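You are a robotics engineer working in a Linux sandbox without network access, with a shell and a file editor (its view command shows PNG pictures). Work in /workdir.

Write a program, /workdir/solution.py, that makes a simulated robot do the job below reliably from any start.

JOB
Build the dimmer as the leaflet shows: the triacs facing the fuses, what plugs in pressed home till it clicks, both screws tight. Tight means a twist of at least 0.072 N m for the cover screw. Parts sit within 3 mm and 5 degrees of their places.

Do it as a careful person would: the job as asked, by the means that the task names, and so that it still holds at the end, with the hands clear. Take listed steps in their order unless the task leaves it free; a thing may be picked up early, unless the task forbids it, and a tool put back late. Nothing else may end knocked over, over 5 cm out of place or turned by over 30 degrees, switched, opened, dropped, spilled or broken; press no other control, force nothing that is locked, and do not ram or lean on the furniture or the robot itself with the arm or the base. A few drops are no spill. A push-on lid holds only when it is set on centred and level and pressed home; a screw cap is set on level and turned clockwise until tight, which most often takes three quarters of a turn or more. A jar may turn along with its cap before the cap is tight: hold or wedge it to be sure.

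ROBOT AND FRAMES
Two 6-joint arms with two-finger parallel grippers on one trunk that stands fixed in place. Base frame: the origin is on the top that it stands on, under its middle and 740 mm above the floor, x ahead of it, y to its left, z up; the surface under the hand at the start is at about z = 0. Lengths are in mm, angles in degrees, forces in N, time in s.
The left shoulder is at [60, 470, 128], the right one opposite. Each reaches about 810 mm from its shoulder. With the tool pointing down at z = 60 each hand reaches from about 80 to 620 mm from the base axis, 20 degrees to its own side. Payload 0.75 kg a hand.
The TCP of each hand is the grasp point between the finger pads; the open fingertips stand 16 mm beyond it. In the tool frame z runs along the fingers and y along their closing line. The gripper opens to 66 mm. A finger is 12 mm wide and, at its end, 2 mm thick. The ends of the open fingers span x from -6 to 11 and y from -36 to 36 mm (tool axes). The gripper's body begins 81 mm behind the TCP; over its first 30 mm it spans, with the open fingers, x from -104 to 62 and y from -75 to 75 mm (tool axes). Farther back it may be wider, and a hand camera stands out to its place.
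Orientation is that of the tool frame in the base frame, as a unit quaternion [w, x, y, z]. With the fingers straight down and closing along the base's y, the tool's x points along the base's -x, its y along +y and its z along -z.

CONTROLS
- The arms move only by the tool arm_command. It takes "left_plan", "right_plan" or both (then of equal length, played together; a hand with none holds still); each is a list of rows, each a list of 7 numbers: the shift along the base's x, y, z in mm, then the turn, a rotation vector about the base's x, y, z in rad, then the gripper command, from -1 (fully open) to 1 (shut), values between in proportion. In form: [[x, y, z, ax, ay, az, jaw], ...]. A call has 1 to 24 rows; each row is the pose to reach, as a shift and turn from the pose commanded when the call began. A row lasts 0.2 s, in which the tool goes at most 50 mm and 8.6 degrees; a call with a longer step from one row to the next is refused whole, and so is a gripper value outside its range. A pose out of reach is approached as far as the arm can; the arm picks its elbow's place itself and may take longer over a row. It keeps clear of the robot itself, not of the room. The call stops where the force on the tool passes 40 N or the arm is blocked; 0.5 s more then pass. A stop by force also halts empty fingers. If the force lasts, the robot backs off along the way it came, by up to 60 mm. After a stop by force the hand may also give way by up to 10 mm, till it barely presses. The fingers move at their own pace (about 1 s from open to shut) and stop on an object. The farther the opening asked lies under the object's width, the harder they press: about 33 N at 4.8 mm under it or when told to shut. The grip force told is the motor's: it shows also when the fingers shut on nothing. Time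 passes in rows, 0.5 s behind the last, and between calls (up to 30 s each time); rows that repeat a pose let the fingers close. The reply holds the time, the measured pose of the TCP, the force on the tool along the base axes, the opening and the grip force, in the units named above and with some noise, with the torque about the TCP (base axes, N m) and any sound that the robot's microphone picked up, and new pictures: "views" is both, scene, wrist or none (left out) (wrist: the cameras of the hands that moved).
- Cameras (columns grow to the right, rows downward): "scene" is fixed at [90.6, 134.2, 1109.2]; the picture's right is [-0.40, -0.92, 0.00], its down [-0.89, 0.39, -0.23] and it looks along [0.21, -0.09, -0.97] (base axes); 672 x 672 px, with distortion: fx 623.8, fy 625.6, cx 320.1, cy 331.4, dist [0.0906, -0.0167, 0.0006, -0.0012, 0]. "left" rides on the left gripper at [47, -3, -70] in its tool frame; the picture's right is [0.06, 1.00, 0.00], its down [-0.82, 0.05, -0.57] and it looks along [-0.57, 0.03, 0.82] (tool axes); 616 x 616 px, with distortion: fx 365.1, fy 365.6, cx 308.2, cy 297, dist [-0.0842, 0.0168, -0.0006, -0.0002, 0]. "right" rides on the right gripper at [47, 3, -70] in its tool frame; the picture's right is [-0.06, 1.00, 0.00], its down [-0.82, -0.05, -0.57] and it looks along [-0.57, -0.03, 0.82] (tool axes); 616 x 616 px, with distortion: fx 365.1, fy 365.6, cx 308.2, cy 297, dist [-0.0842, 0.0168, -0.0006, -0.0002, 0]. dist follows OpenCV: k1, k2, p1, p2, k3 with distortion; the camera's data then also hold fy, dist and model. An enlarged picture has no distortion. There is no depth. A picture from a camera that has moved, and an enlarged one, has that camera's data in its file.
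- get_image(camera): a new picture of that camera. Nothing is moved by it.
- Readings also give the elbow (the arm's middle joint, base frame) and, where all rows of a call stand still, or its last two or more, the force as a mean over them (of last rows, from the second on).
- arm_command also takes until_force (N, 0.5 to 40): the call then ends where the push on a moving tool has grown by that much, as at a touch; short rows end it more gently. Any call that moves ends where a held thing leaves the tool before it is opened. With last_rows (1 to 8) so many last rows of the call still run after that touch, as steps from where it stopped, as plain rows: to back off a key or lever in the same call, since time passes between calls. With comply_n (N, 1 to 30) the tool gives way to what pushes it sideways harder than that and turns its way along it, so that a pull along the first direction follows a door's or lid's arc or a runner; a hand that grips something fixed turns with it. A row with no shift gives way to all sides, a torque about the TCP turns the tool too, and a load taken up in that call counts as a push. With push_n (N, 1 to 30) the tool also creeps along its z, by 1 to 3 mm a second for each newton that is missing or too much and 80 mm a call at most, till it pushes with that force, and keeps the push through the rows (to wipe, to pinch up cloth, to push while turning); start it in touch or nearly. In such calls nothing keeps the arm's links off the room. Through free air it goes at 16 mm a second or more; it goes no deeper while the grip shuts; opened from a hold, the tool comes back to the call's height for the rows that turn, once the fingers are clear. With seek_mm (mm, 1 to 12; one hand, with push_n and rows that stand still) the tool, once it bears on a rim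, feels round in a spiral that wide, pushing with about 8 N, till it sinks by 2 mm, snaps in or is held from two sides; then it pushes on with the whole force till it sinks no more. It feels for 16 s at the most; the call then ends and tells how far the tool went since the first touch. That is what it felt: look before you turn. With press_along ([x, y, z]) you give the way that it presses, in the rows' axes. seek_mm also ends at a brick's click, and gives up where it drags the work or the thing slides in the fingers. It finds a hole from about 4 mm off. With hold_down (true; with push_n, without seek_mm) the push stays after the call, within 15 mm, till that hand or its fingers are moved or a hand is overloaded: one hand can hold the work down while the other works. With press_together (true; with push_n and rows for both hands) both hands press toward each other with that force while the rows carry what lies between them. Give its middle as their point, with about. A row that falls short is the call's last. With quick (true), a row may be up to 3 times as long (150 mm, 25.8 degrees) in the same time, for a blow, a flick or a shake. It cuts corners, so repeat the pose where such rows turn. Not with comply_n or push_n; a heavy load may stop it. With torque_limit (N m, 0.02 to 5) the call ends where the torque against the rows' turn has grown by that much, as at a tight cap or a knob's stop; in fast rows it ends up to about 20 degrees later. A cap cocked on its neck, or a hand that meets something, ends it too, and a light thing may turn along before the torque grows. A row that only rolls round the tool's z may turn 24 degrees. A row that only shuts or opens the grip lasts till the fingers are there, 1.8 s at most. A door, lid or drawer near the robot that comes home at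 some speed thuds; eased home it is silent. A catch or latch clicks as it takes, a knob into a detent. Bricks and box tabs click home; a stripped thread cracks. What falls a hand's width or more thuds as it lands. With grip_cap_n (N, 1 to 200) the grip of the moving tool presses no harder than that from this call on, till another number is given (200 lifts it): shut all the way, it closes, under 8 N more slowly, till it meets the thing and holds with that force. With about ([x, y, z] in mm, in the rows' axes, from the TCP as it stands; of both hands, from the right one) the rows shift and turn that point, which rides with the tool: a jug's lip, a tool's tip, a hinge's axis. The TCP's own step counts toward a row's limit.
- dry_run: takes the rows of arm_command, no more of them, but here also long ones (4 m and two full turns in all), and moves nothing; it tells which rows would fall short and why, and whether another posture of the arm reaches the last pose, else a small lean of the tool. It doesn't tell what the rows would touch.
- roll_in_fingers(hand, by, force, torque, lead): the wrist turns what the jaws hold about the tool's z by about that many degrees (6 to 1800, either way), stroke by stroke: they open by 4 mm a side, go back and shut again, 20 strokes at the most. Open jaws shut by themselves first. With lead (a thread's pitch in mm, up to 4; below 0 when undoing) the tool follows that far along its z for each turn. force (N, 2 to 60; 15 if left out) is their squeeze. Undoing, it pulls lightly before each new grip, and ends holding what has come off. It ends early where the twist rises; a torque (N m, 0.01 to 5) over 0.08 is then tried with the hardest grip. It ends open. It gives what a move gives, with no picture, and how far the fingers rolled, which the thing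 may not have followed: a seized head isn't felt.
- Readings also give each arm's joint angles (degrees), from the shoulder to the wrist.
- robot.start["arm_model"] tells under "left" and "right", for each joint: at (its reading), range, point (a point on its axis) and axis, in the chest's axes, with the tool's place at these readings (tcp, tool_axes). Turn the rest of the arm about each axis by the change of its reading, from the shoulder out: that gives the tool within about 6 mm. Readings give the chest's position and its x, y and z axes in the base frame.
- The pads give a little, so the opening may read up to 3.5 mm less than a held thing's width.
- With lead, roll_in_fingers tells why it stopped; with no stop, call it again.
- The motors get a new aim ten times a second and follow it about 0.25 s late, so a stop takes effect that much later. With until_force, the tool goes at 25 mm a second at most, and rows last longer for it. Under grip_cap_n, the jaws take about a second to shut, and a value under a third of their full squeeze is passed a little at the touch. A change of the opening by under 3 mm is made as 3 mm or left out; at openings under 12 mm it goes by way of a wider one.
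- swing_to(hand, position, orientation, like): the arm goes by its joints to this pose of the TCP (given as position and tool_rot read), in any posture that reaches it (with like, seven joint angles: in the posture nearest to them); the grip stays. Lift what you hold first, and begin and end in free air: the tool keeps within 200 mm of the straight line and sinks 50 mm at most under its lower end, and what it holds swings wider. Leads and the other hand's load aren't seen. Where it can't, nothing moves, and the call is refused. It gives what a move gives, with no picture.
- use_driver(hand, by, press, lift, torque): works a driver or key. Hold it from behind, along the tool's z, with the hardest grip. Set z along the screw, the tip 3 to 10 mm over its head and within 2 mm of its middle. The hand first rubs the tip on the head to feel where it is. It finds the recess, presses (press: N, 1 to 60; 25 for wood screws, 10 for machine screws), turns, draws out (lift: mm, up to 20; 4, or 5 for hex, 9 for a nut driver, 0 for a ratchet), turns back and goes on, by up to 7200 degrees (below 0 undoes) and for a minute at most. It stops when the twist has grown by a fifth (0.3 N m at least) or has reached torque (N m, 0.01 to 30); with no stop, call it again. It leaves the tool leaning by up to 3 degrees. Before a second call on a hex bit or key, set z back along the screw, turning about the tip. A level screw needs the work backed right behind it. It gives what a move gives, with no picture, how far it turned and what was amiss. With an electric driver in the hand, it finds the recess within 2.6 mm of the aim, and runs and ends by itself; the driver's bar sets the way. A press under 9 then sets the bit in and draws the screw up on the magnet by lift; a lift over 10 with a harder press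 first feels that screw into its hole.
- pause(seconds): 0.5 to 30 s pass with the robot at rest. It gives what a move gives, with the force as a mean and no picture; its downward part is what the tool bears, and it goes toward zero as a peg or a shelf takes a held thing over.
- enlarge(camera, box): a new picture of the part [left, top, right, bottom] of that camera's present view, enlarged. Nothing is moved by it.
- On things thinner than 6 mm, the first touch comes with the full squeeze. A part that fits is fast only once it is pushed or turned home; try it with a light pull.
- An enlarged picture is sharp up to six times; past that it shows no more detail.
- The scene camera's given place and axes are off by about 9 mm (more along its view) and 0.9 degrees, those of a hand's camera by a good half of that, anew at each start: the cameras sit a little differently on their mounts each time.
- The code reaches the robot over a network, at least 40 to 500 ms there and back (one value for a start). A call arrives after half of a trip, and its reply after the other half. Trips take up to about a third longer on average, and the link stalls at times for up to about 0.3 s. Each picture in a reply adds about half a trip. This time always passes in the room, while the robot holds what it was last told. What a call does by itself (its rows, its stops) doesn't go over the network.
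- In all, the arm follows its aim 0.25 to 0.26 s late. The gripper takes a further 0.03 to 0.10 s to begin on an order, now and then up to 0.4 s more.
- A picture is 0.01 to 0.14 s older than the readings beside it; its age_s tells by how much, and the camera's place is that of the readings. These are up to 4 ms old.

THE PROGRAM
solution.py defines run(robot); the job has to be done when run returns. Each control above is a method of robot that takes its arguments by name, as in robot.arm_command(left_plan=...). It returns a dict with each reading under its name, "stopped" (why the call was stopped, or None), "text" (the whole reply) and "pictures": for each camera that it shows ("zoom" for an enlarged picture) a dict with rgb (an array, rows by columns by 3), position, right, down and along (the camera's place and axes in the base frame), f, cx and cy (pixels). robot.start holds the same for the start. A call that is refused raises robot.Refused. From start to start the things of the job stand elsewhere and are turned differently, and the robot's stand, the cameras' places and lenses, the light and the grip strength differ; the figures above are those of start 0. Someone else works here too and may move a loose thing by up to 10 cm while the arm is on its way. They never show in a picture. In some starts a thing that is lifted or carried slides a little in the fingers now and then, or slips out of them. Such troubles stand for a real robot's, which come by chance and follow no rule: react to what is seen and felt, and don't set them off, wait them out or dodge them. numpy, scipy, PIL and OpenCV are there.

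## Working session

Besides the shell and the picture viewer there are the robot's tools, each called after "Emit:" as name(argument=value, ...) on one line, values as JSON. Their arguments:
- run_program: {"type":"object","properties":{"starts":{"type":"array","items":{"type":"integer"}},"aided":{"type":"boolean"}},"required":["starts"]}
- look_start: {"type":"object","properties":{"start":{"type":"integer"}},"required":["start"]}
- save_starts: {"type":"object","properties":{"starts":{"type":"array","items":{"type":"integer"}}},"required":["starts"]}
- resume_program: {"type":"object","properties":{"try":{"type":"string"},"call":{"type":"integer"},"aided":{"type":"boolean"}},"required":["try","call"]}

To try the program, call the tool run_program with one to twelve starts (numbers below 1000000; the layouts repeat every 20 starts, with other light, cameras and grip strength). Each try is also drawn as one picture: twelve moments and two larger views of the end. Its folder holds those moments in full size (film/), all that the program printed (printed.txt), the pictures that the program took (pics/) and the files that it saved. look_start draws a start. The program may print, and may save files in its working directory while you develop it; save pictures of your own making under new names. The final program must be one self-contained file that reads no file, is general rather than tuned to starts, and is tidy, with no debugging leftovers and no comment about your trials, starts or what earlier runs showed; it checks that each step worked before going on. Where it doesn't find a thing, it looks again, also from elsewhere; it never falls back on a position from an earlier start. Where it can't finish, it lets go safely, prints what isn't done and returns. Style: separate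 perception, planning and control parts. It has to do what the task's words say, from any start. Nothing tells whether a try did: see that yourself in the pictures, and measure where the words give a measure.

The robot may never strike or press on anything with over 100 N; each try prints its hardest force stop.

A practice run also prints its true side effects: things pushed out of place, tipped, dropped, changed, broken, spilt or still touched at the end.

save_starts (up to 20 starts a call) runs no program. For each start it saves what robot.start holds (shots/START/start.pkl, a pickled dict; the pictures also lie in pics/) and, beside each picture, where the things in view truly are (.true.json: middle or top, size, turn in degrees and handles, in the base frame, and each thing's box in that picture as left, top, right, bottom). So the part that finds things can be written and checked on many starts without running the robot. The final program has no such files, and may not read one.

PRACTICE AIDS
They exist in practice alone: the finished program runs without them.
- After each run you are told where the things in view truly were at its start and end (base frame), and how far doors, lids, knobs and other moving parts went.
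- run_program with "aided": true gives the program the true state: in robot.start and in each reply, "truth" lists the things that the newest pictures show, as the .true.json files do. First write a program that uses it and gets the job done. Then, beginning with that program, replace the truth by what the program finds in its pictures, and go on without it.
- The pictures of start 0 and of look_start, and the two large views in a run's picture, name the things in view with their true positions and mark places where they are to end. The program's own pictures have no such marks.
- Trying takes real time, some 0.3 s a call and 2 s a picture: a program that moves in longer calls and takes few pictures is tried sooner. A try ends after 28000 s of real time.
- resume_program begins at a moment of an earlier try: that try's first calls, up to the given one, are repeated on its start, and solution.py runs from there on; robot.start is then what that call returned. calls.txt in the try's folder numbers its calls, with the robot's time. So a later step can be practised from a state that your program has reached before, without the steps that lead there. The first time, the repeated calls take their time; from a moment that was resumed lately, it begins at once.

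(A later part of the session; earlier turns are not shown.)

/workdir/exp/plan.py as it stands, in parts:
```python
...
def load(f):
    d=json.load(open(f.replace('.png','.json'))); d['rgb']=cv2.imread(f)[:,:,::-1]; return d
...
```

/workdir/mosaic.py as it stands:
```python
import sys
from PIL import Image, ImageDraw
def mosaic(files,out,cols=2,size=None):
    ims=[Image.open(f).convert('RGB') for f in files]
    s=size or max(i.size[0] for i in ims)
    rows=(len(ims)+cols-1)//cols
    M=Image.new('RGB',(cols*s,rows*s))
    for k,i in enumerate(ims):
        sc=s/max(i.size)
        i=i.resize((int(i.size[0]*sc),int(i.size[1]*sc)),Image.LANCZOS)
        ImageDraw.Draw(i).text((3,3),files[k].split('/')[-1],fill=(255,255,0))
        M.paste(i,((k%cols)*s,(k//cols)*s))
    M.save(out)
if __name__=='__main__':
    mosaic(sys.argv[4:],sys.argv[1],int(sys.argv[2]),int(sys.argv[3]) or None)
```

```bash
cd /workdir && cat src/i_planning.py
```

```text
# ======================================================================================
# Planning, part 1: room for the hand
# ======================================================================================

WIDEST = 66.0


class Trouble(Exception):
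    """A step did not go as planned; it may be tried again."""


class Probe:
    """Points on the hand and its load, in the tool's frame; those far from the fingertips want more room."""

    FINGER = np.vstack([solid.skin(spacing) for solid, spacing in zip(finger_shape(0)[2:], (2.5, 6))])
    BODY = np.vstack([solid.skin(9) for solid in hand_shape()])

    def __init__(self, opening, load=None):
        finger = self.FINGER + (0, opening / 2, 0)
        points = np.vstack([finger, finger * (1, -1, 1), self.BODY])
        far = 16 - points[:, 2]
        if load is not None:
            points = np.vstack([points, apply(load.local, load.kind.skin)])
            far = np.r_[far, np.zeros(len(load.kind.skin))]
        self.points, self.grades, self.lifts = points, np.searchsorted((25, 60), far), 0.5 + 0.05 * far

    def lowest(self, tool):
        return (self.points @ tool[2, :3]).min() + tool[2, 3]


class Terrain:
    """The height of everything that one arm has to keep off, grown sideways by a series of margins."""

    MARGINS = (1, 2, 4, 7, 11)

    def __init__(self, world, arm, *left_out):
        outlines = [apply(thing.pose, solid.points) for thing in world.things for solid in thing.kind.solids
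                    if solid.solid and thing not in left_out]
        outlines += [solid.points for solid in arm.fixtures()]
        heights = np.zeros(GRID_SIZE, np.float32)
        for points in sorted(outlines, key=lambda points: points[:, 2].max()):
            corners = cv2.convexHull(np.int32((points[:, 1::-1] - GRID_CORNER[::-1] - 0.5) * 16))
            cv2.fillConvexPoly(heights, corners, float(points[:, 2].max()), shift=4)
        heights = np.maximum(heights, world.strange_heights())
        self.layers = np.array([cv2.dilate(heights, cv2.getStructuringElement(cv2.MORPH_ELLIPSE, (2 * r + 1, 2 * r + 1)))
                                for r in self.MARGINS])

    def under(self, points, grades):
        cells = np.clip(points[:, :2] - GRID_CORNER, 0, GRID_SIZE - 1).astype(int)
        return self.layers[grades, cells[:, 0], cells[:, 1]]

    def clearance(self, probe, tool, extra=0):
        """How far the hand could sink at a pose; `extra` (0 to 2) asks for wider margins."""
        points = apply(tool, probe.points)
        return (points[:, 2] - probe.lifts - self.under(points, probe.grades + extra)).min()


def raised(arm, tool, rise):
    """Joint angles that lift the tool from a pose, as straight up as the arm's reach lets them."""
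    outward = unit((tool[:3, 3] - SHOULDERS[arm.side]) * (1, 1, 0))
    for share in (0.0, -0.15, 0.15, -0.3, 0.3, -0.5, 0.5, -0.8, 0.8):
        higher = arm.reach(moved(tool, rise * (UP + share * outward)))
        if higher is not None:
            return higher
    return None


def tucked(arm, joints):
    """The same posture with the hand at a middle distance from the shoulder, where it can swing freely."""
    tool = forward(arm.side, joints)
    outward = (tool[:3, 3] - SHOULDERS[arm.side]) * (1, 1, 0)
    for radius in (280, 330, 380, 430, 480):
        nearer = arm.reach(moved(tool, unit(outward) * radius - outward))
        if nearer is not None:
            return nearer
    return joints


def route(arm, terrain, probe, start, goal):
    """Waypoints in joint space: up, over and down, no higher than needed."""

    def clearances(a, b, extra):
        shares = np.linspace(0, 1, 2 + int(np.abs(b - a).max() / 2.0))
        return np.array([terrain.clearance(probe, forward(arm.side, a + (b - a) * share), extra) for share in shares])

    def hoisted(joints, level):
        tool = forward(arm.side, joints)
        return joints if probe.lowest(tool) > level else raised(arm, tool, level - probe.lowest(tool))

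    def rises_freely(low, high):
        room = clearances(low, high, 0)
        return room.min() >= min(room[0], 0.0) - 0.5

    for detour, level in itertools.product((False, True), (30, 55, 80, 105, 130, 160, 200)):
        first, last = hoisted(start, level), hoisted(goal, level)
        if first is not None and last is not None:
            over = [first, tucked(arm, first), tucked(arm, last), last] if detour else [first, last]
            if (all(clearances(a, b, 2).min() > 14 for a, b in zip(over, over[1:]))
                    and rises_freely(start, first) and rises_freely(goal, last)):
                return [*over, goal]
    raise Trouble("no free way")


def posture(side, point, out, aside, roll):
    """An orientation of the tool over a point: leaning outward and aside, and rolled about its fingers."""
    return rot_z(heading(point - SHOULDERS[side])) @ rot_x(aside) @ rot_y(-out) @ rot_z(roll) @ rot_y(180)


def viewpoints(arm, terrain, point, distance):
    """Joint angles at which the hand camera sees a point from a distance, each with its line of sight."""
    probe, found = Probe(WIDEST), []
    for angles in itertools.product((-15, 0, 15, 30, 45, 60), (-25, 0, 25), range(-150, 151, 30)):
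        turn = posture(arm.side, point, *angles)
        camera = turn @ arm.calibration.mount @ arm.calibration.told
        sight = camera[:3, :3] @ unit((0, -0.25, 1))
        tool = moved(turn, point - distance * sight - camera[:3, 3])
        joints = arm.reach(tool)
        if joints is not None and terrain.clearance(probe, tool, 2) > 20:
            found.append((joints, sight))
    return found


# ======================================================================================
# Planning, part 2: grasps, and the moves that bring a thing to its seat
# ======================================================================================

PINCH = np.array([3.6, 0.0, 11.0])
TIP_CORNERS = np.array([[-1.4, 0.0, 16.0], [8.6, 0.0, 16.0]])
LEANS = (0, -10, 10, -20, 20, -30, 30, -35, 35, -40, 40, -45, 45, -50, 50, -55)

Move = collections.namedtuple("Move", "cost arm hold opening target final")


def lean_of(tool):
    return angle_between(tool[:3, 2], -UP)


def grasps(kind, pose, steepest):
    """Tool poses that pinch a resting thing across a level span, each with that span and a cost."""
    if kind.turns:
        closings = [(s * pose[:3, k], kind.spans[k], 8 * k) for k in (0, 1) for s in SIDES
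                    if kind.spans[k] and abs(pose[2, k]) < 0.2]
    elif abs(pose[2, 2]) > 0.9:
        closings = [(rot_z(angle)[:3, 0], kind.spans[0], 0) for angle in range(0, 360, 15)]
    else:
        closings = [(s * np.cross(pose[:3, 2], UP), kind.spans[0], 0) for s in SIDES]
    floor = apply(pose, kind.corners)[:, 2].min()
    for (closing, span, cost), lean in itertools.product(closings, LEANS):
        if abs(lean) <= steepest:
            turn = rot_z(heading(closing) - 90) @ rot_y(180 - lean)
            tool = moved(turn, apply(pose, kind.pinch) - apply(turn, PINCH))
            yield moved(tool, max(0.0, floor + 1.2 - apply(tool, TIP_CORNERS)[:, 2].min()) * UP), span, cost


class Planner:
    """Chooses the next move for one thing: onto its seat if it can be, else to a better rest on the table."""

    def __init__(self, world, arms, thing):
        self.arms, self.thing, self.kind = arms, thing, thing.kind
        self.terrain = functools.cache(lambda arm, *left_out: Terrain(world, arm, *left_out))
        self.probe, self.known = functools.cache(Probe), {}

    def strain(self, arm, tool, opening, *left_out):
        """What it costs to have the open hand at a pose: nothing with room all round, infinite if it can't be."""
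        key = (arm, opening, left_out, (tool.round(2) + 0.0).tobytes())
            self.known[key] = math.inf
            joints, terrain, probe = arm.reach(tool), self.terrain(arm, *left_out), self.probe(opening)
            if (joints is not None and terrain.clearance(probe, tool) > 0 and arm.reach(moved(tool, 28 * UP)) is not None
                    and arm.permitted(joints, probe)):
                cramped = sum(terrain.clearance(probe, tool, extra) < 0 for extra in (1, 2))
                margins = np.minimum(joints - arm.offsets - LOWEST, HIGHEST - joints + arm.offsets)
                self.known[key] = 7 * cramped + np.maximum((5, 5, 14, 10, 14, 8) - margins, 0).sum()

    def holds(self, arm, pose, steepest, *left_out):
        """The ways to pick the thing up at a pose: cost, the thing's pose in the hand, and the opening before."""
        if self.thing.carrier is arm and not left_out:
            return [(0.0, self.thing.local, arm.opening + 14)]
        found = []
        for tool, span, cost in grasps(self.kind, pose, steepest):
            strain, opening = min((self.strain(arm, tool, span + spare, *left_out) + toll, span + spare)
                                  for spare, toll in ((14, 0), (7, 9)))
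            if strain < math.inf:
                found.append((strain + cost + 0.12 * lean_of(tool), inverse(tool) @ pose, opening))
        return found

    def pairings(self, arm, holds, target, steepest, final):
        """The moves that carry the thing to a target pose, or to one that looks the same."""
        targets = target @ np.array(self.kind.symmetries)
        for cost, hold, opening in holds:
            tools = targets @ inverse(hold)
            upright = (np.abs(tools[:, 2, 1]) < 0.07) & (-tools[:, 2, 2] > math.cos(math.radians(steepest)))
            for alike, tool in zip(targets[upright], tools[upright]):
                strain = self.strain(arm, tool, self.kind.span(hold) + 6, self.thing)
                if strain < math.inf:
                    yield Move(cost + strain + (0.3 if final else 0.1) * lean_of(tool), arm, hold, opening, alike, final)

    def onto_seat(self, pose, seat, goal, *left_out):
        arm, steepest = self.arms[0], 55 if self.kind is SCREW else seat.steepest
        holds = self.holds(arm, pose, steepest, *left_out)
        return min(self.pairings(arm, holds, goal, seat.steepest, True), key=lambda move: move.cost, default=None)

    def spots(self, arm):
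        """Free places on the table within an arm's reach, the best for the left arm first."""
        heights = self.terrain(arm, self.thing).layers[0]
        room = cv2.distanceTransform(np.uint8(heights < 0.5), cv2.DIST_L2, 3)[::20, ::20].ravel()
        places = np.indices(heights[::20, ::20].shape).reshape(2, -1).T * 20 + GRID_CORNER
        own, left = (np.linalg.norm(places - SHOULDERS[side][:2], axis=1) for side in (arm.side, "left"))
        near = np.linalg.norm(places - self.thing.pose[:2, 3], axis=1)
        costs = 0.3 * np.maximum(75 - room, 0) + 0.08 * np.maximum(np.abs(left - 370) - 70, 0) + 0.02 * near
        usable = (room > min(self.kind.radius + 8, 66)) & (own < 650) & (near > 15)
        return sorted(zip(costs[usable], map(tuple, places[usable])))

    def promising(self, pose, seat, goal):
        """Whether the left arm could go on from a rest: onto the seat, or by tipping the thing a quarter turn."""
        if self.onto_seat(pose, seat, goal, self.thing):
            return True
        return tilt(self.kind, pose, goal) > 85 and any(
            inverse(hold)[2, 2] < -0.6 or (pose[2, 2] < -0.9 and abs(inverse(hold)[2, 2]) < 0.8)
            for _, hold, _ in self.holds(self.arms[0], pose, 55, self.thing))

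    def onto_table(self, arm, rests, seat, goal):
        """The cheapest of the first few moves that leave the thing at a promising rest."""
        holds, found = self.holds(arm, self.thing.pose, 55), []
        terrain, tried = self.terrain(arm, self.thing), 0
        for cost, spot in self.spots(arm) if holds else ():
            for rest, yaw in itertools.product(rests, range(0, 360, 20)):
                target = shift(*spot) @ rot_z(yaw) @ rest
                if terrain.under(apply(target, self.kind.skin), 3).max() < 0.5:
                    tried += 1
                    move = min(self.pairings(arm, holds, target, 55, False), key=lambda move: move.cost, default=None)
                    if move and self.promising(target, seat, goal):
                        found.append(move._replace(cost=move.cost + cost))
            if len(found) > 12 or tried > 1500:
                break
        return min(found, key=lambda move: move.cost, default=None)

    def next_move(self, seat, goal):
        move, now = self.onto_seat(self.thing.pose, seat, goal), tilt(self.kind, self.thing.pose, goal)
        tilts = {rest.tobytes(): round(tilt(self.kind, rest, goal) / 45) for rest in self.kind.rests}
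        for level, arm in itertools.product(sorted(set(tilts.values())), self.arms):
            if move is None and now / 45 - 2.5 < level < now / 45 + 0.5:
                move = self.onto_table(arm, [rest for rest in self.kind.rests if tilts[rest.tobytes()] == level], seat, goal)
        if move is None:
            raise Trouble(f"no way to take the {self.kind.name}")
        return move


def tilt(kind, pose, goal):
    """By how many degrees a thing has to be tipped to stand as it does at its goal."""
    return min(angle_between(pose[2, :3], (goal @ alike)[2, :3]) for alike in kind.symmetries)
```

```bash
cd /workdir && cat src/j_arm.py src/k_looking.py exp/dev.py exp/harness.py exp/e13.py exp/t_plan.py exp/t_stock.py
```

```text
# ======================================================================================
# Control, part 1: one arm with its gripper and hand camera
# ======================================================================================

FRICTION = np.array([0.2, 0.72, 0.42, 0.3, 0.2, 0.25])
STIFFNESS = np.array([75.0, 300.0, 300.0, 95.0, 125.0, 40.0])


class Arm:
    """Works in true joint angles and poses: the readings, corrected by the calibration.

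    FRICTION (degrees) is how far each joint trails its command, STIFFNESS (N m per rad) how it yields to load.
    """

    def __init__(self, robot, side):
        self.robot, self.side = robot, side
        self.jaw, self.heard, self.load, self.partner = -1.0, "", None, None
        self.note(robot.start)
        self.aim = self.read
        self.calibration = Calibration(side, inverse(self.read) @ View(robot.start["pictures"][side]).pose)

    @property
    def offsets(self):
        return self.calibration.offsets

    def fixtures(self):
        """The parts of the robot that this arm must keep off: the camera's post, both feet and the other arm."""
        solids = [rod(58, 0, 30, BLACK), rod(26, 0, 1000, BLACK)]
        for x, y, _ in SHOULDERS.values():
            solids += [rod(100, 0, 25, BLACK, x, y), rod(62, 0, 200, BLACK, x, y)]
        other = [SHOULDERS[self.partner.side], self.partner.pose[:3, 3]]
        return solids + [Solid(np.vstack([rod(110, 0, 1000, BLACK, x, y).points for x, y, _ in other]))]

    def reach(self, pose):
        """Joint angles for a pose of the tool, or None if they aren't well within the arm's range."""
        joints = backward(self.side, pose)
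        return joints if joints is not None and allowed(joints - self.offsets) else None

    def permitted(self, joints, probe):
        """Whether the robot, going by its readings, will let the hand come so near the arm's own foot."""
        points = apply(forward(self.side, joints - self.offsets), probe.points) - SHOULDERS[self.side] * (1, 1, 0)
        return bool((np.hypot(points[:, 0], points[:, 1]) > np.where(points[:, 2] < 80, 118, 80)).all())

    def note(self, reply):
        w, x, y, z = reply[self.side + "_tool_rot"]
        self.read = frame(Rotation.from_quat([x, y, z, w]).as_matrix(), reply[self.side + "_position"])
        self.opening, self.reply = reply[self.side + "_opening"], reply
        self.force = np.array(reply.get(self.side + "_mean force", reply[self.side + "_wrist_force"]))
        self.heard += reply["text"]

    @property
    def joints(self):
        return backward(self.side, self.read) + self.offsets

    @property
    def pose(self):
        return forward(self.side, self.joints)

    @property
    def camera(self):
        return self.calibration.camera(self.joints - self.offsets)

    def play(self, rows, **options):
        """Runs through joint angles, one set a row."""
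        poses = [forward(self.side, joints - self.offsets) for joints in rows]
        calls = math.ceil(len(poses) / 20)
        for part in np.array_split(np.array(poses), calls):
            plan = [[*map(float, pose[:3, 3] - self.aim[:3, 3]), *map(float, to_twist(pose @ inverse(self.aim))[3:]),
                     self.jaw] for pose in part]
            self.note(self.robot.arm_command(**{self.side + "_plan": plan}, **options))
            self.aim = part[-1]
            if self.reply["stopped"] or gap(self.aim, self.read)[0] > 35:
                self.aim = self.read
                raise Trouble(self.reply["stopped"] or "the arm fell short")

    @property
    def aimed(self):
        return backward(self.side, self.aim) + self.offsets

    def paced(self, waypoints, speed=1.0):
        """Rows along straight legs in joint space, each eased in and out."""
        rows = []
        for a, b in zip(waypoints, waypoints[1:]):
            poses = [forward(self.side, a + (b - a) * share) for share in np.linspace(0, 1, 9)]
            steps = np.array([gap(p, q) for p, q in zip(poses, poses[1:])]) / (42.0, 7.6)
            length = max(8 * steps.max(), np.abs(b - a).max() / 10.0) / speed
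            if length > 0.02:
                pace = np.ones(math.ceil(length + 1))
                pace[[0, -1]] = 0.5
                rows += [a + (b - a) * share for share in np.cumsum(pace) / pace.sum()]
        return rows

    def travel(self, waypoints, speed=1.0):
        rows = self.paced([self.aimed, *waypoints], speed)
        if rows:
            self.play(rows)

    def solve(self, pose):
        joints = backward(self.side, pose)
        if joints is None:
            raise Trouble("out of reach")
        return joints

    def sinking(self, pose):
        """The way each joint turns as the tool goes down through a pose."""
        return np.sign(self.solve(moved(pose, -UP)) - self.solve(pose) + 1e-4)

    def approach(self, pose, tolerance=None, via=(), run=7.0):
        """Comes down slowly onto a pose, with the slack of every joint taken up on the same side.

        So approached, the arm trails its command by a repeatable amount, which each pass takes into the aim.
        """
        goal = self.solve(pose)
        start = self.solve(moved(pose, run * UP)) - 2.6 * FRICTION * self.sinking(pose)
        ramp = [start + (goal - start) * share for share in (0.0, 0.2, 0.42, 0.62, 0.8, 0.92, 0.98, 1.0)]
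        for _ in range(1 if tolerance is None else 3):
            self.play(self.paced([self.aimed, *via, start]) + ramp)
            self.aim, via = self.read, ()
            if tolerance is None or gap(self.pose, pose)[0] < tolerance:
                break

    def glide(self, pose, step=3.0):
        """Goes straight to a pose at a given number of mm a row."""
        start = forward(self.side, self.aimed)
        distance, angle = gap(start, pose)
        count = math.ceil(max(distance / step, angle / 4.0)) + 1
        shares = np.minimum(np.arange(1, count + 1) / (count - 0.6), 1.0)
        self.play([self.solve(blend(start, pose, share)) for share in shares])

    def press(self, pose, force):
        """Leans on whatever holds the tool at a pose, straight down with a force in N."""
        joints = self.solve(pose)
        lever = jacobian(self.side, joints)[2] * math.degrees(1e-3)
        start, goal = self.aimed, joints - np.degrees(force * lever / STIFFNESS)
        self.play([start + (goal - start) * share for share in (0.25, 0.5, 0.75, 1.0, 1.0, 1.0)])

    def set_opening(self, opening):
        """Chooses the opening that the fingers take during the next move."""
        self.jaw = float(np.clip(1 - 2 * opening / WIDEST, -1.0, 1.0))

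    @property
    def wanted_opening(self):
        return (1 - self.jaw) * WIDEST / 2

    def grip(self, opening):
        self.set_opening(opening)
        self.play([self.aimed] * 2)

    def view(self, picture):
        view = View(picture)
        self.read = view.pose @ inverse(self.calibration.told)
        view.pose, view.fingers = self.camera, [(finger_shape(self.opening), self.pose)]
        return view

    def look(self):
        return self.view(self.robot.get_image(camera=self.side)["pictures"][self.side])

    def look_closely(self, view, point, radius):
        """An enlarged picture of the surroundings of a point, which must show in the present view."""
        half = float(np.clip(radius * view.scale(point), view.size[0] / 12, view.size[0] / 2 - 1))
        x, y = map(float, np.clip(view.project(point), half, view.size - half))
        reply = self.robot.enlarge(camera=self.side, box=[x - half, y - half, x + half, y + half])
        return self.view(reply["pictures"]["zoom"])


# ======================================================================================
# Control, part 2: looking about
# ======================================================================================

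ROUGHLY = spread(15, 4)
PARKED = np.array([0.0, -15.0, 92.0, 0.0, 103.0, 0.0])


class Lookout:
    """Moves the hand cameras about to calibrate the arms and to keep the world up to date."""

    def __init__(self, robot):
        self.robot, self.world = robot, World()
        self.left, self.right = Arm(robot, "left"), Arm(robot, "right")
        self.left.partner, self.right.partner = self.right, self.left

    def go(self, arm, joints):
        """Takes the hand, with whatever it holds, to some joint angles."""
        probe = Probe(max(arm.opening, arm.wanted_opening), arm.load)
        arm.travel(route(arm, Terrain(self.world, arm, arm.load), probe, arm.aimed, joints))

    def look_from(self, arm, joints):
        self.go(arm, joints)
        arm.play([arm.aimed])
        return arm.look()

    def look_at(self, arm, point, distance, sight=-UP):
        """A view of a point, from as near a line of sight as is handy."""
        options = viewpoints(arm, Terrain(self.world, arm, arm.load), point, distance)
        if not options:
            raise Trouble("no place to look from")
        return self.look_from(arm, min(options, key=lambda option: angle_between(option[1], sight)
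                                       + 0.12 * np.abs(option[0] - arm.aimed).max())[0])

    def find_base(self):
        """Finds the base roughly, by the scene camera; if need be with the left arm swung out of its way."""
        self.right.travel([PARKED])
        for swing in (10, 80, -35):
            self.left.travel([PARKED + (swing, 0, 0, 0, 0, 0)])
            view = balanced(View(self.robot.get_image(camera="scene")["pictures"]["scene"]))
            for score, pose in detect([(view, [])], BASE):
                if score > 0.5:
                    return Thing(BASE, pose)
        raise Trouble("the base is not to be seen")

    def calibrate(self, arm, thing, count):
        """Looks at a thing in postures as unlike as can be, to learn where the arm truly is."""
        calibration, used = arm.calibration, []
        options = viewpoints(arm, Terrain(self.world, arm), thing.pose[:3, 3], 255)
        options = [(joints, angle_between(sight, -UP)) for joints, sight in options if sight[2] < -0.62]
        for _ in range(2 * count):
            if len(calibration.sightings) >= count or len(used) >= len(options):
                break
            used.append(max(options, key=lambda option: min((norm((option[0] - other) * (1, 1, 1, 1, 1, 0.45))
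                                                             for other in used), default=0.0) - 0.6 * option[1])[0])
            view = self.look_from(arm, used[-1])
            if calibration.fingers is None and calibration.see_fingers(view, arm.pose, arm.opening):
                view.pose = arm.camera
            others, first = self.world.scene(view, thing), not calibration.sightings
            fit = track(view, thing.kind, thing.pose, others, 64 if first else 16, 8, ROUGHLY, 16 if first else 4)
            for reach in (6, 4):
                fit = fit_edges(view, thing.kind.solids, fit.pose, ROUGHLY, others, reach)
            if fit.quality > 0.45 and calibration.fingers is not None:
                calibration.see(arm.joints - arm.offsets, view, thing, fit)
        if len(calibration.sightings) < 3:
            raise Trouble(f"the {arm.side} arm can't make out the {thing.kind.name}")

    def sweep(self, offset=0.0):
        """Views that cover the work area."""
        views = []
        for row, y in enumerate(np.arange(480 - offset, -200, -190)):
            for x in (np.array([170.0, 330.0, 490.0]) - offset / 2)[::(-1) ** row]:
                try:
                    views.append(balanced(self.look_at(self.left, np.array([x, y, 0.0]), 280)))
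                except Trouble:
                    continue
        return views


import sys,json,glob,pickle,os
def _load(names=None):
    src=''.join(open(f).read() for f in sorted(glob.glob('/workdir/src/[a-y]_*.py')))
    exec(compile(src,'/workdir/all_src.py','exec'),globals())
    open('/workdir/all_src.py','w').write(src)
_load()
DEBUG=False
np.set_printoptions(precision=2,suppress=True,linewidth=170)
def loadpic(f):
    d=json.load(open(f.replace('.png','.json'))); d['rgb']=cv2.imread(f)[:,:,::-1].copy(); return d
def overlay(view,items,others=(),scale=1,gain=1.3,match=True):
    im=cv2.resize(np.clip(view.rgb[:,:,::-1]*float(gain),0,255).astype(np.uint8),None,fx=scale,fy=scale,interpolation=cv2.INTER_CUBIC)
    for k,(s,p) in enumerate(items):
        o=Outline(view,s,p,list(others)+[it for j,it in enumerate(items) if j!=k],spacing=4,limit=2500)
        if not len(o.points): continue
        px,n,off,found=o.match(view,p,2.0)
        for u,f,d in zip(px,found,off):
            cv2.circle(im,(int(((u[0]+.5)*scale-.5)*16),int(((u[1]+.5)*scale-.5)*16)),14,(0,255,0) if f and abs(d)<1.2 else (255,0,255),-1,cv2.LINE_AA,4)
    return im
def tile(ims,out,cols=3,size=None):
    s=size or max(i.shape[0] for i in ims)
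    ims=[cv2.resize(i,(s,s),interpolation=cv2.INTER_AREA) if i.shape[:2]!=(s,s) else i for i in ims]
    while len(ims)%cols: ims.append(np.zeros_like(ims[0]))
    cv2.imwrite(out,np.vstack([np.hstack(ims[i:i+cols]) for i in range(0,len(ims),cols)]))
def qm(q): return Rotation.from_quat([q[1],q[2],q[3],q[0]]).as_matrix()
def tw(T):
    t=to_twist(T); return np.r_[t[:3],np.degrees(t[3:])]
def loadplan(f):
    d=pickle.load(open(f,'rb')); v=View.__new__(View); v.rgb=cv2.imdecode(d['rgb'],1); v.focal,v.centre,v.pose,v.dist,v._tones=d['focal'],d['centre'],d['pose'],np.zeros(5),{}; v.size=np.array(v.rgb.shape[1::-1]); return v
def grid(ims,out,cols,scale=1):
    ims=[cv2.resize(i,None,fx=scale,fy=scale,interpolation=cv2.INTER_AREA) for i in ims]
    while len(ims)%cols: ims.append(np.zeros_like(ims[0]))
    cv2.imwrite(out,np.vstack([np.hstack(ims[i:i+cols]) for i in range(0,len(ims),cols)]))
def truth(s): return json.load(open(f'/workdir/shots/{s%20}/pics/000_scene.true.json'))['things']
def unpack(d):
    v=View.__new__(View); v.rgb=cv2.imdecode(d['rgb'],1); v.focal,v.centre,v.pose,v.dist,v._tones=d['focal'],d['centre'],d['pose'],d['dist'],{}
    v.size=np.array(v.rgb.shape[1::-1]); v.fingers=[(finger_shape(o),p) for p,o in d['fingers']]; return v
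class FakeRobot:
    def __init__(s,n): s.start=pickle.load(open(f'/workdir/shots/{n%20}/start.pkl','rb'))
def fake(n):
    L=Lookout(FakeRobot(n))
    for a in (L.left,L.right):
        def play(rows,a=a,**k): a.aim=a.read=forward(a.side,rows[-1]-a.offsets); a.rows=getattr(a,'rows',0)+len(rows)
        a.play=play; a.look=lambda:None
    return L
KINDS={k.name:k for k in STOCK}
def loadworld(n,W=None):
    W=W or World(); th,W.bare,off=pickle.load(open(f'/tmp/world{n}.pkl','rb')); W.things=[Thing(KINDS[k],p) for k,p in th]; return W
# ---- dev harness ----
import pickle,time,traceback,os,sys
DEBUG=False
np.set_printoptions(precision=2,suppress=True,linewidth=170)
_log=open('log.txt','w')
_clock=[0.0,0]
def P(*a): print('[%d|%.0f|%.0f]'%(_clock[1],_clock[0],time.process_time()),*a,file=_log,flush=True)
def tw(T):
    t=to_twist(T); return np.r_[t[:3],np.degrees(t[3:])]
def pack(v):
    return dict(rgb=cv2.imencode('.png',v.rgb)[1],focal=v.focal,centre=v.centre,dist=v.dist,pose=v.pose,fingers=[(f[1],2*abs(f[0][0].points[0,1])) for f in v.fingers])
class Spy:
    def __init__(s,robot): s._r=robot; s.start=robot.start; s.Refused=robot.Refused
    def __getattr__(s,name):
        def call(**kw):
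            r=getattr(s._r,name)(**kw); _clock[1]+=1; _clock[0]=r.get('clock',_clock[0])
            extra=[l for l in r['text'].split('\n') if not l.startswith(('left_','right_','clock','chest','left joints allow','right joints allow'))]
            if extra and name not in('get_image','enlarge'): P(name,'|'.join(extra)[:400])
            return r
        return call
def run(robot):
    L=Lookout(Spy(robot))
    try:
        base=L.find_base(); P('scene',tw(base.pose)); L.world.things.append(base)
        L.calibrate(L.left,base,7); P('base',tw(base.pose),L.left.offsets,len(L.left.calibration.sightings))
        views=L.sweep(); P(len(views))
        c=L.left.calibration
        pickle.dump(dict(views=[pack(v) for v in views],base=base.pose,offsets=c.offsets,mount=c.mount,told=c.told),open('survey.pkl','wb'))
    except Exception: P(traceback.format_exc())
from dev import *
import time
for n in map(int,sys.argv[1:]):
    L=fake(n); W=loadworld(n,L.world); L.right.travel([PARKED]); L.left.travel([PARKED+(10,0,0,0,0,0)]); print('== layout',n)
    for seat in leaflet():
        carrier=W.all_of(seat.carrier)[0]; goal=carrier.pose@seat.pose
        loose=[t for t in W.all_of(seat.kind) if t.carrier is None]
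        if not loose: print('missing',seat.kind.name); continue
        th=loose[0]; out=[]; p0=th.pose[:2,3].round()
        for k in range(4):
            t=time.time()
            try: m=Planner(W,(L.left,L.right),th).next_move(seat,goal)
            except Trouble as e: out.append('FAIL %.0fs'%(time.time()-t)); break
            a,b=th.pose@inverse(m.hold),m.target@inverse(m.hold)
            out.append('%s c%.0f lean %.0f>%.0f %s %.1fs'%(m.arm.side[0],m.cost,lean_of(a),lean_of(b),'seat' if m.final else m.target[:2,3].round(),time.time()-t))
            th.pose=m.target
            if m.final: break
        th.pose=goal; th.ride(carrier); print('%-9s'%seat.kind.name[:9],p0,' | '.join(out))
import dev
from dev import *
import time
dev.DEBUG=len(sys.argv)==2
for f in sys.argv[1:]:
    n=int(f.split('start')[1]); d=pickle.load(open(f+'/survey.pkl','rb')); views=[unpack(v) for v in d['views']]
    W=World(); W.things.append(Thing(BASE,d['base'])); t=time.time()
    W.discover(views); t1=time.time()-t
    for v in views: W.note_bare(v)
    print(f,'t',round(t1),round(time.time()-t-t1),'missing',[k.name for k in STOCK if W.missing(k)])
    out=[]
    for th in W.things:
        c=[u for u in truth(n) if th.kind.name in u['name']]
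        e=min([norm(np.array(u['centre'][:2])-th.pose[:2,3]) for u in c],default=-1)
        out.append('%s %.2f %.0f'%(th.kind.name[:5],evidence(W.sights(views,th),th.kind,th.pose),e))
    print('  ',' | '.join(out))
    pickle.dump(([(t.kind.name,t.pose) for t in W.things],W.bare,d['offsets']),open(f'/tmp/world{n}.pkl','wb'))
```

View /workdir/start0/pics/000_scene.png

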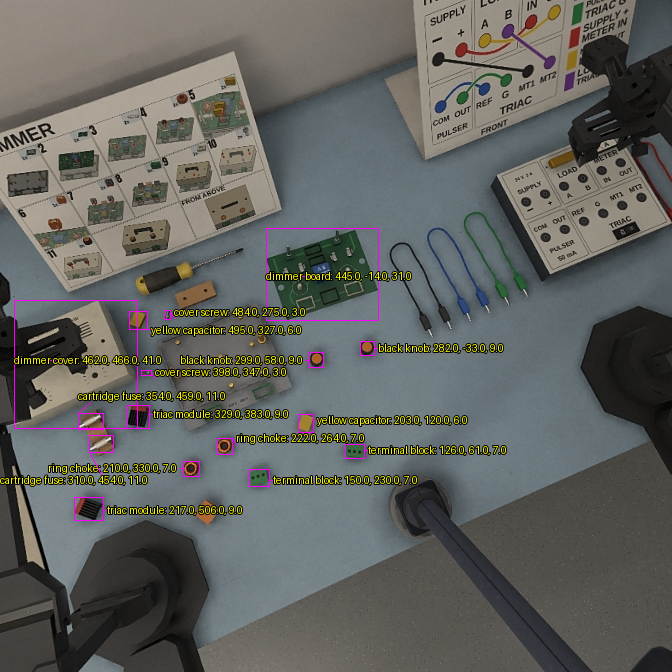

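```bash
cd /workdir && ls; ls runs | tail -30; ls /tmp/*.pkl /tmp/*.png 2>/dev/null | head -80; python3 -c "
import json
d=json.load(open('shots/0/pics/000_scene.true.json'))
for t in d['things']: print({k:v for k,v in t.items() if k not in('box',)})
"
```

```text
all_src.py
bak
build
exp
mosaic.py
pics
py
runs
shots
solution.py
src
start0
008_start2
009_start0
009_start20
009_start40
010_start20
010_start40
011_start20
012_start1
012_start12
012_start13
012_start14
012_start18
012_start2
012_start3
012_start8
013_start20
014_start20
015_start20
015_start23
015_start26
016_start20
017_start20
018_start0
018_start1
019_start0
019_start1
019_start12
019_start14
019_start17
019_start9
/tmp/S.pkl
/tmp/a.png
/tmp/b.png
/tmp/bv.pkl
/tmp/bv2.pkl
/tmp/cal.pkl
/tmp/cal4.pkl
/tmp/g0.png
/tmp/g1.png
/tmp/g2.png
/tmp/g3.png
/tmp/g4.png
/tmp/m1.png
/tmp/m2.png
/tmp/o.png
/tmp/vs.pkl
/tmp/world0.pkl
/tmp/world1.pkl
/tmp/world12.pkl
/tmp/world14.pkl
/tmp/world17.pkl
/tmp/world9.pkl
{'name': 'dimmer board', 'centre': [445.0, -14.0, 31.0], 'size': [178.0, 126.0, 62.0], 'yaw': 86.0, 'tilt': 0, 'foot_top_z': [0.0, 62.0]}
{'name': 'ring choke', 'centre': [222.0, 264.0, 7.0], 'size': [26.0, 25.0, 13.0], 'yaw': -60.0, 'tilt': 0, 'foot_top_z': [0.0, 13.0]}
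{'name': 'ring choke', 'centre': [210.0, 330.0, 7.0], 'size': [26.0, 25.0, 13.0], 'yaw': -109.0, 'tilt': 0, 'foot_top_z': [0.0, 13.0]}
{'name': 'dimmer cover', 'centre': [462.0, 466.0, 41.0], 'size': [196.0, 144.0, 81.0], 'yaw': -88.0, 'tilt': 0, 'foot_top_z': [0.0, 81.0]}
{'name': 'cartridge fuse', 'centre': [310.0, 454.0, 11.0], 'size': [38.0, 10.0, 10.0], 'yaw': -84.0, 'tilt': 6, 'foot_top_z': [5.0, 17.0]}
{'name': 'triac module', 'centre': [217.0, 506.0, 9.0], 'size': [26.0, 18.0, 34.0], 'yaw': -43.0, 'tilt': 90, 'foot_top_z': [0.0, 18.0]}
{'name': 'yellow capacitor', 'centre': [203.0, 120.0, 6.0], 'size': [26.0, 11.0, 20.0], 'yaw': 137.0, 'tilt': 90, 'foot_top_z': [0.0, 11.0]}
{'name': 'terminal block', 'centre': [150.0, 230.0, 7.0], 'size': [30.0, 14.0, 21.0], 'yaw': 82.0, 'tilt': 90, 'foot_top_z': [0.0, 14.0]}
{'name': 'black knob', 'centre': [282.0, -33.0, 9.0], 'size': [25.0, 25.0, 18.0], 'yaw': 52.0, 'tilt': 0, 'foot_top_z': [0.0, 18.0]}
{'name': 'cover screw', 'centre': [398.0, 347.0, 3.0], 'size': [9.0, 9.0, 16.0], 'yaw': 127.0, 'tilt': 78, 'foot_top_z': [-4.0, 11.0]}
{'name': 'cartridge fuse', 'centre': [354.0, 459.0, 11.0], 'size': [38.0, 10.0, 10.0], 'yaw': -84.0, 'tilt': 6, 'foot_top_z': [5.0, 17.0]}
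{'name': 'triac module', 'centre': [329.0, 383.0, 9.0], 'size': [26.0, 18.0, 34.0], 'yaw': -122.0, 'tilt': 90, 'foot_top_z': [0.0, 18.0]}
{'name': 'yellow capacitor', 'centre': [495.0, 327.0, 6.0], 'size': [26.0, 11.0, 20.0], 'yaw': -44.0, 'tilt': 90, 'foot_top_z': [0.0, 11.0]}
{'name': 'terminal block', 'centre': [126.0, 61.0, 7.0], 'size': [30.0, 14.0, 21.0], 'yaw': -120.0, 'tilt': 90, 'foot_top_z': [0.0, 14.0]}
{'name': 'black knob', 'centre': [299.0, 58.0, 9.0], 'size': [25.0, 25.0, 18.0], 'yaw': -83.0, 'tilt': 0, 'foot_top_z': [0.0, 18.0]}
{'name': 'cover screw', 'centre': [484.0, 275.0, 3.0], 'size': [9.0, 9.0, 16.0], 'yaw': 21.0, 'tilt': 78, 'foot_top_z': [-4.0, 11.0]}
```

```bash
cd /workdir && ls runs; ls runs/001*/ runs/001*/pics | head -40; cat exp/e1.py
```

```text
002_start0
003_start0
004_start0
005_start0
006_start0
007_start0
007_start2
007_start9
008_start0
008_start2
009_start0
009_start20
009_start40
010_start20
010_start40
011_start20
012_start1
012_start12
012_start13
012_start14
012_start18
012_start2
012_start3
012_start8
013_start20
014_start20
015_start20
015_start23
015_start26
016_start20
017_start20
018_start0
018_start1
019_start0
019_start1
019_start12
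019_start14
019_start17
019_start9
def run(robot):
    t0=time.time()
    L=H(robot,'left')
    r=L.cmd(L.cp,L.cR); print(r['text']); print(r.keys())
    r=robot.dry_run(left_plan=[[0,-200,-100,0,0,0,-1],[900,0,0,0,0,0,-1]]); print(r)
    for p,R in [([330,200,150],DOWN),([330,200,90],DOWN),([360,200,130],ry(30)@DOWN),([360,200,110],rz(-60)@DOWN),([360,200,110],rz(60)@DOWN),([430,0,130],DOWN),([430,0,130],ry(30)@DOWN),([440,-14,100],rz(-60)@DOWN),([440,-14,100],rz(-120)@DOWN)]:
        r=L.cmd(p,R,views='wrist',tag='v')
        print([(t['name'],t['centre'],t['size'],t['yaw']) for t in r.get('truth',[])], time.time()-t0)
    print(r['text'])
    save()ls: cannot access 'runs/001*/': No such file or directory
ls: cannot access 'runs/001*/pics': No such file or directory
```

```bash
cd /workdir && for d in runs/00[2-5]*; do echo $d; ls $d $d/pics | tr '\n' ' '; echo; done; cat exp/e2.py; ls pics | head
```

```text
runs/002_start0
runs/002_start0: calls.txt film film.png pics printed.txt solution.py  runs/002_start0/pics: 000_left.json 000_left.png 000_right.json 000_right.png 000_scene.json 000_scene.png 001_zoom.json 001_zoom.png 002_zoom.json 002_zoom.png 003_zoom.json 003_zoom.png 004_zoom.json 004_zoom.png 005_zoom.json 005_zoom.png 006_zoom.json 006_zoom.png 007_zoom.json 007_zoom.png 008_zoom.json 008_zoom.png 009_zoom.json 009_zoom.png 010_zoom.json 010_zoom.png 011_zoom.json 011_zoom.png 
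runs/003_start0
runs/003_start0: calls.txt film film.png log.pkl pics printed.txt solution.py  runs/003_start0/pics: 000_left.json 000_left.png 000_right.json 000_right.png 000_scene.json 000_scene.png 003_left.json 003_left.png 004_left.json 004_left.png 006_left.json 006_left.png 007_left.json 007_left.png 009_left.json 009_left.png 011_left.json 011_left.png 012_left.json 012_left.png 013_left.json 013_left.png 015_left.json 015_left.png 
runs/004_start0
runs/004_start0: calls.txt film film.png log.pkl pics printed.txt solution.py  runs/004_start0/pics: 000_left.json 000_left.png 000_right.json 000_right.png 000_scene.json 000_scene.png 
runs/005_start0
runs/005_start0: calls.txt film film.png log.pkl pics printed.txt solution.py  runs/005_start0/pics: 000_left.json 000_left.png 000_right.json 000_right.png 000_scene.json 000_scene.png 004_zoom.json 004_zoom.png 010_zoom.json 010_zoom.png 015_zoom.json 015_zoom.png 020_zoom.json 020_zoom.png 025_zoom.json 025_zoom.png 030_zoom.json 030_zoom.png 034_zoom.json 034_zoom.png 040_zoom.json 040_zoom.png 045_zoom.json 045_zoom.png 049_zoom.json 049_zoom.png 054_zoom.json 054_zoom.png 059_zoom.json 059_zoom.png 064_zoom.json 064_zoom.png 069_zoom.json 069_zoom.png 074_zoom.json 074_zoom.png 079_zoom.json 079_zoom.png 084_zoom.json 084_zoom.png 089_zoom.json 089_zoom.png 
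def run(robot):
    L=H(robot,'left'); L.log=lambda tag:LOG.append(dict(tag=tag,side='left',cp=L.cp,cR=L.cR,reply=L.last))
    print(fk('left',np.delete(robot.start['arm_model']['left']['at'],2)),ik('left',*L.pose()))
    L.cmd([360,200,100],DOWN)
    q0=ik('left',L.cp,L.cR)
    for j,st in enumerate([0.2,0.25,0.3,0.5,0.5,0.5]):
        q=q0.copy()
        for d in [1]*6+[-1]*12+[1]*8+[-2]:
            q[j]+=d*st
            L.cmd(*fk('left',q),hold=1,tag=f'j{j}')
    for k in range(5):
        L.last=robot.pause(seconds=1); L.log('pause')
    save()
```

```bash
cd /workdir && python3 mosaic.py /tmp/a.png 4 400 runs/002_start0/pics/0{01,02,03,04,05,06,07,08,09,10,11}_zoom.png
```

```text
(no output)
```

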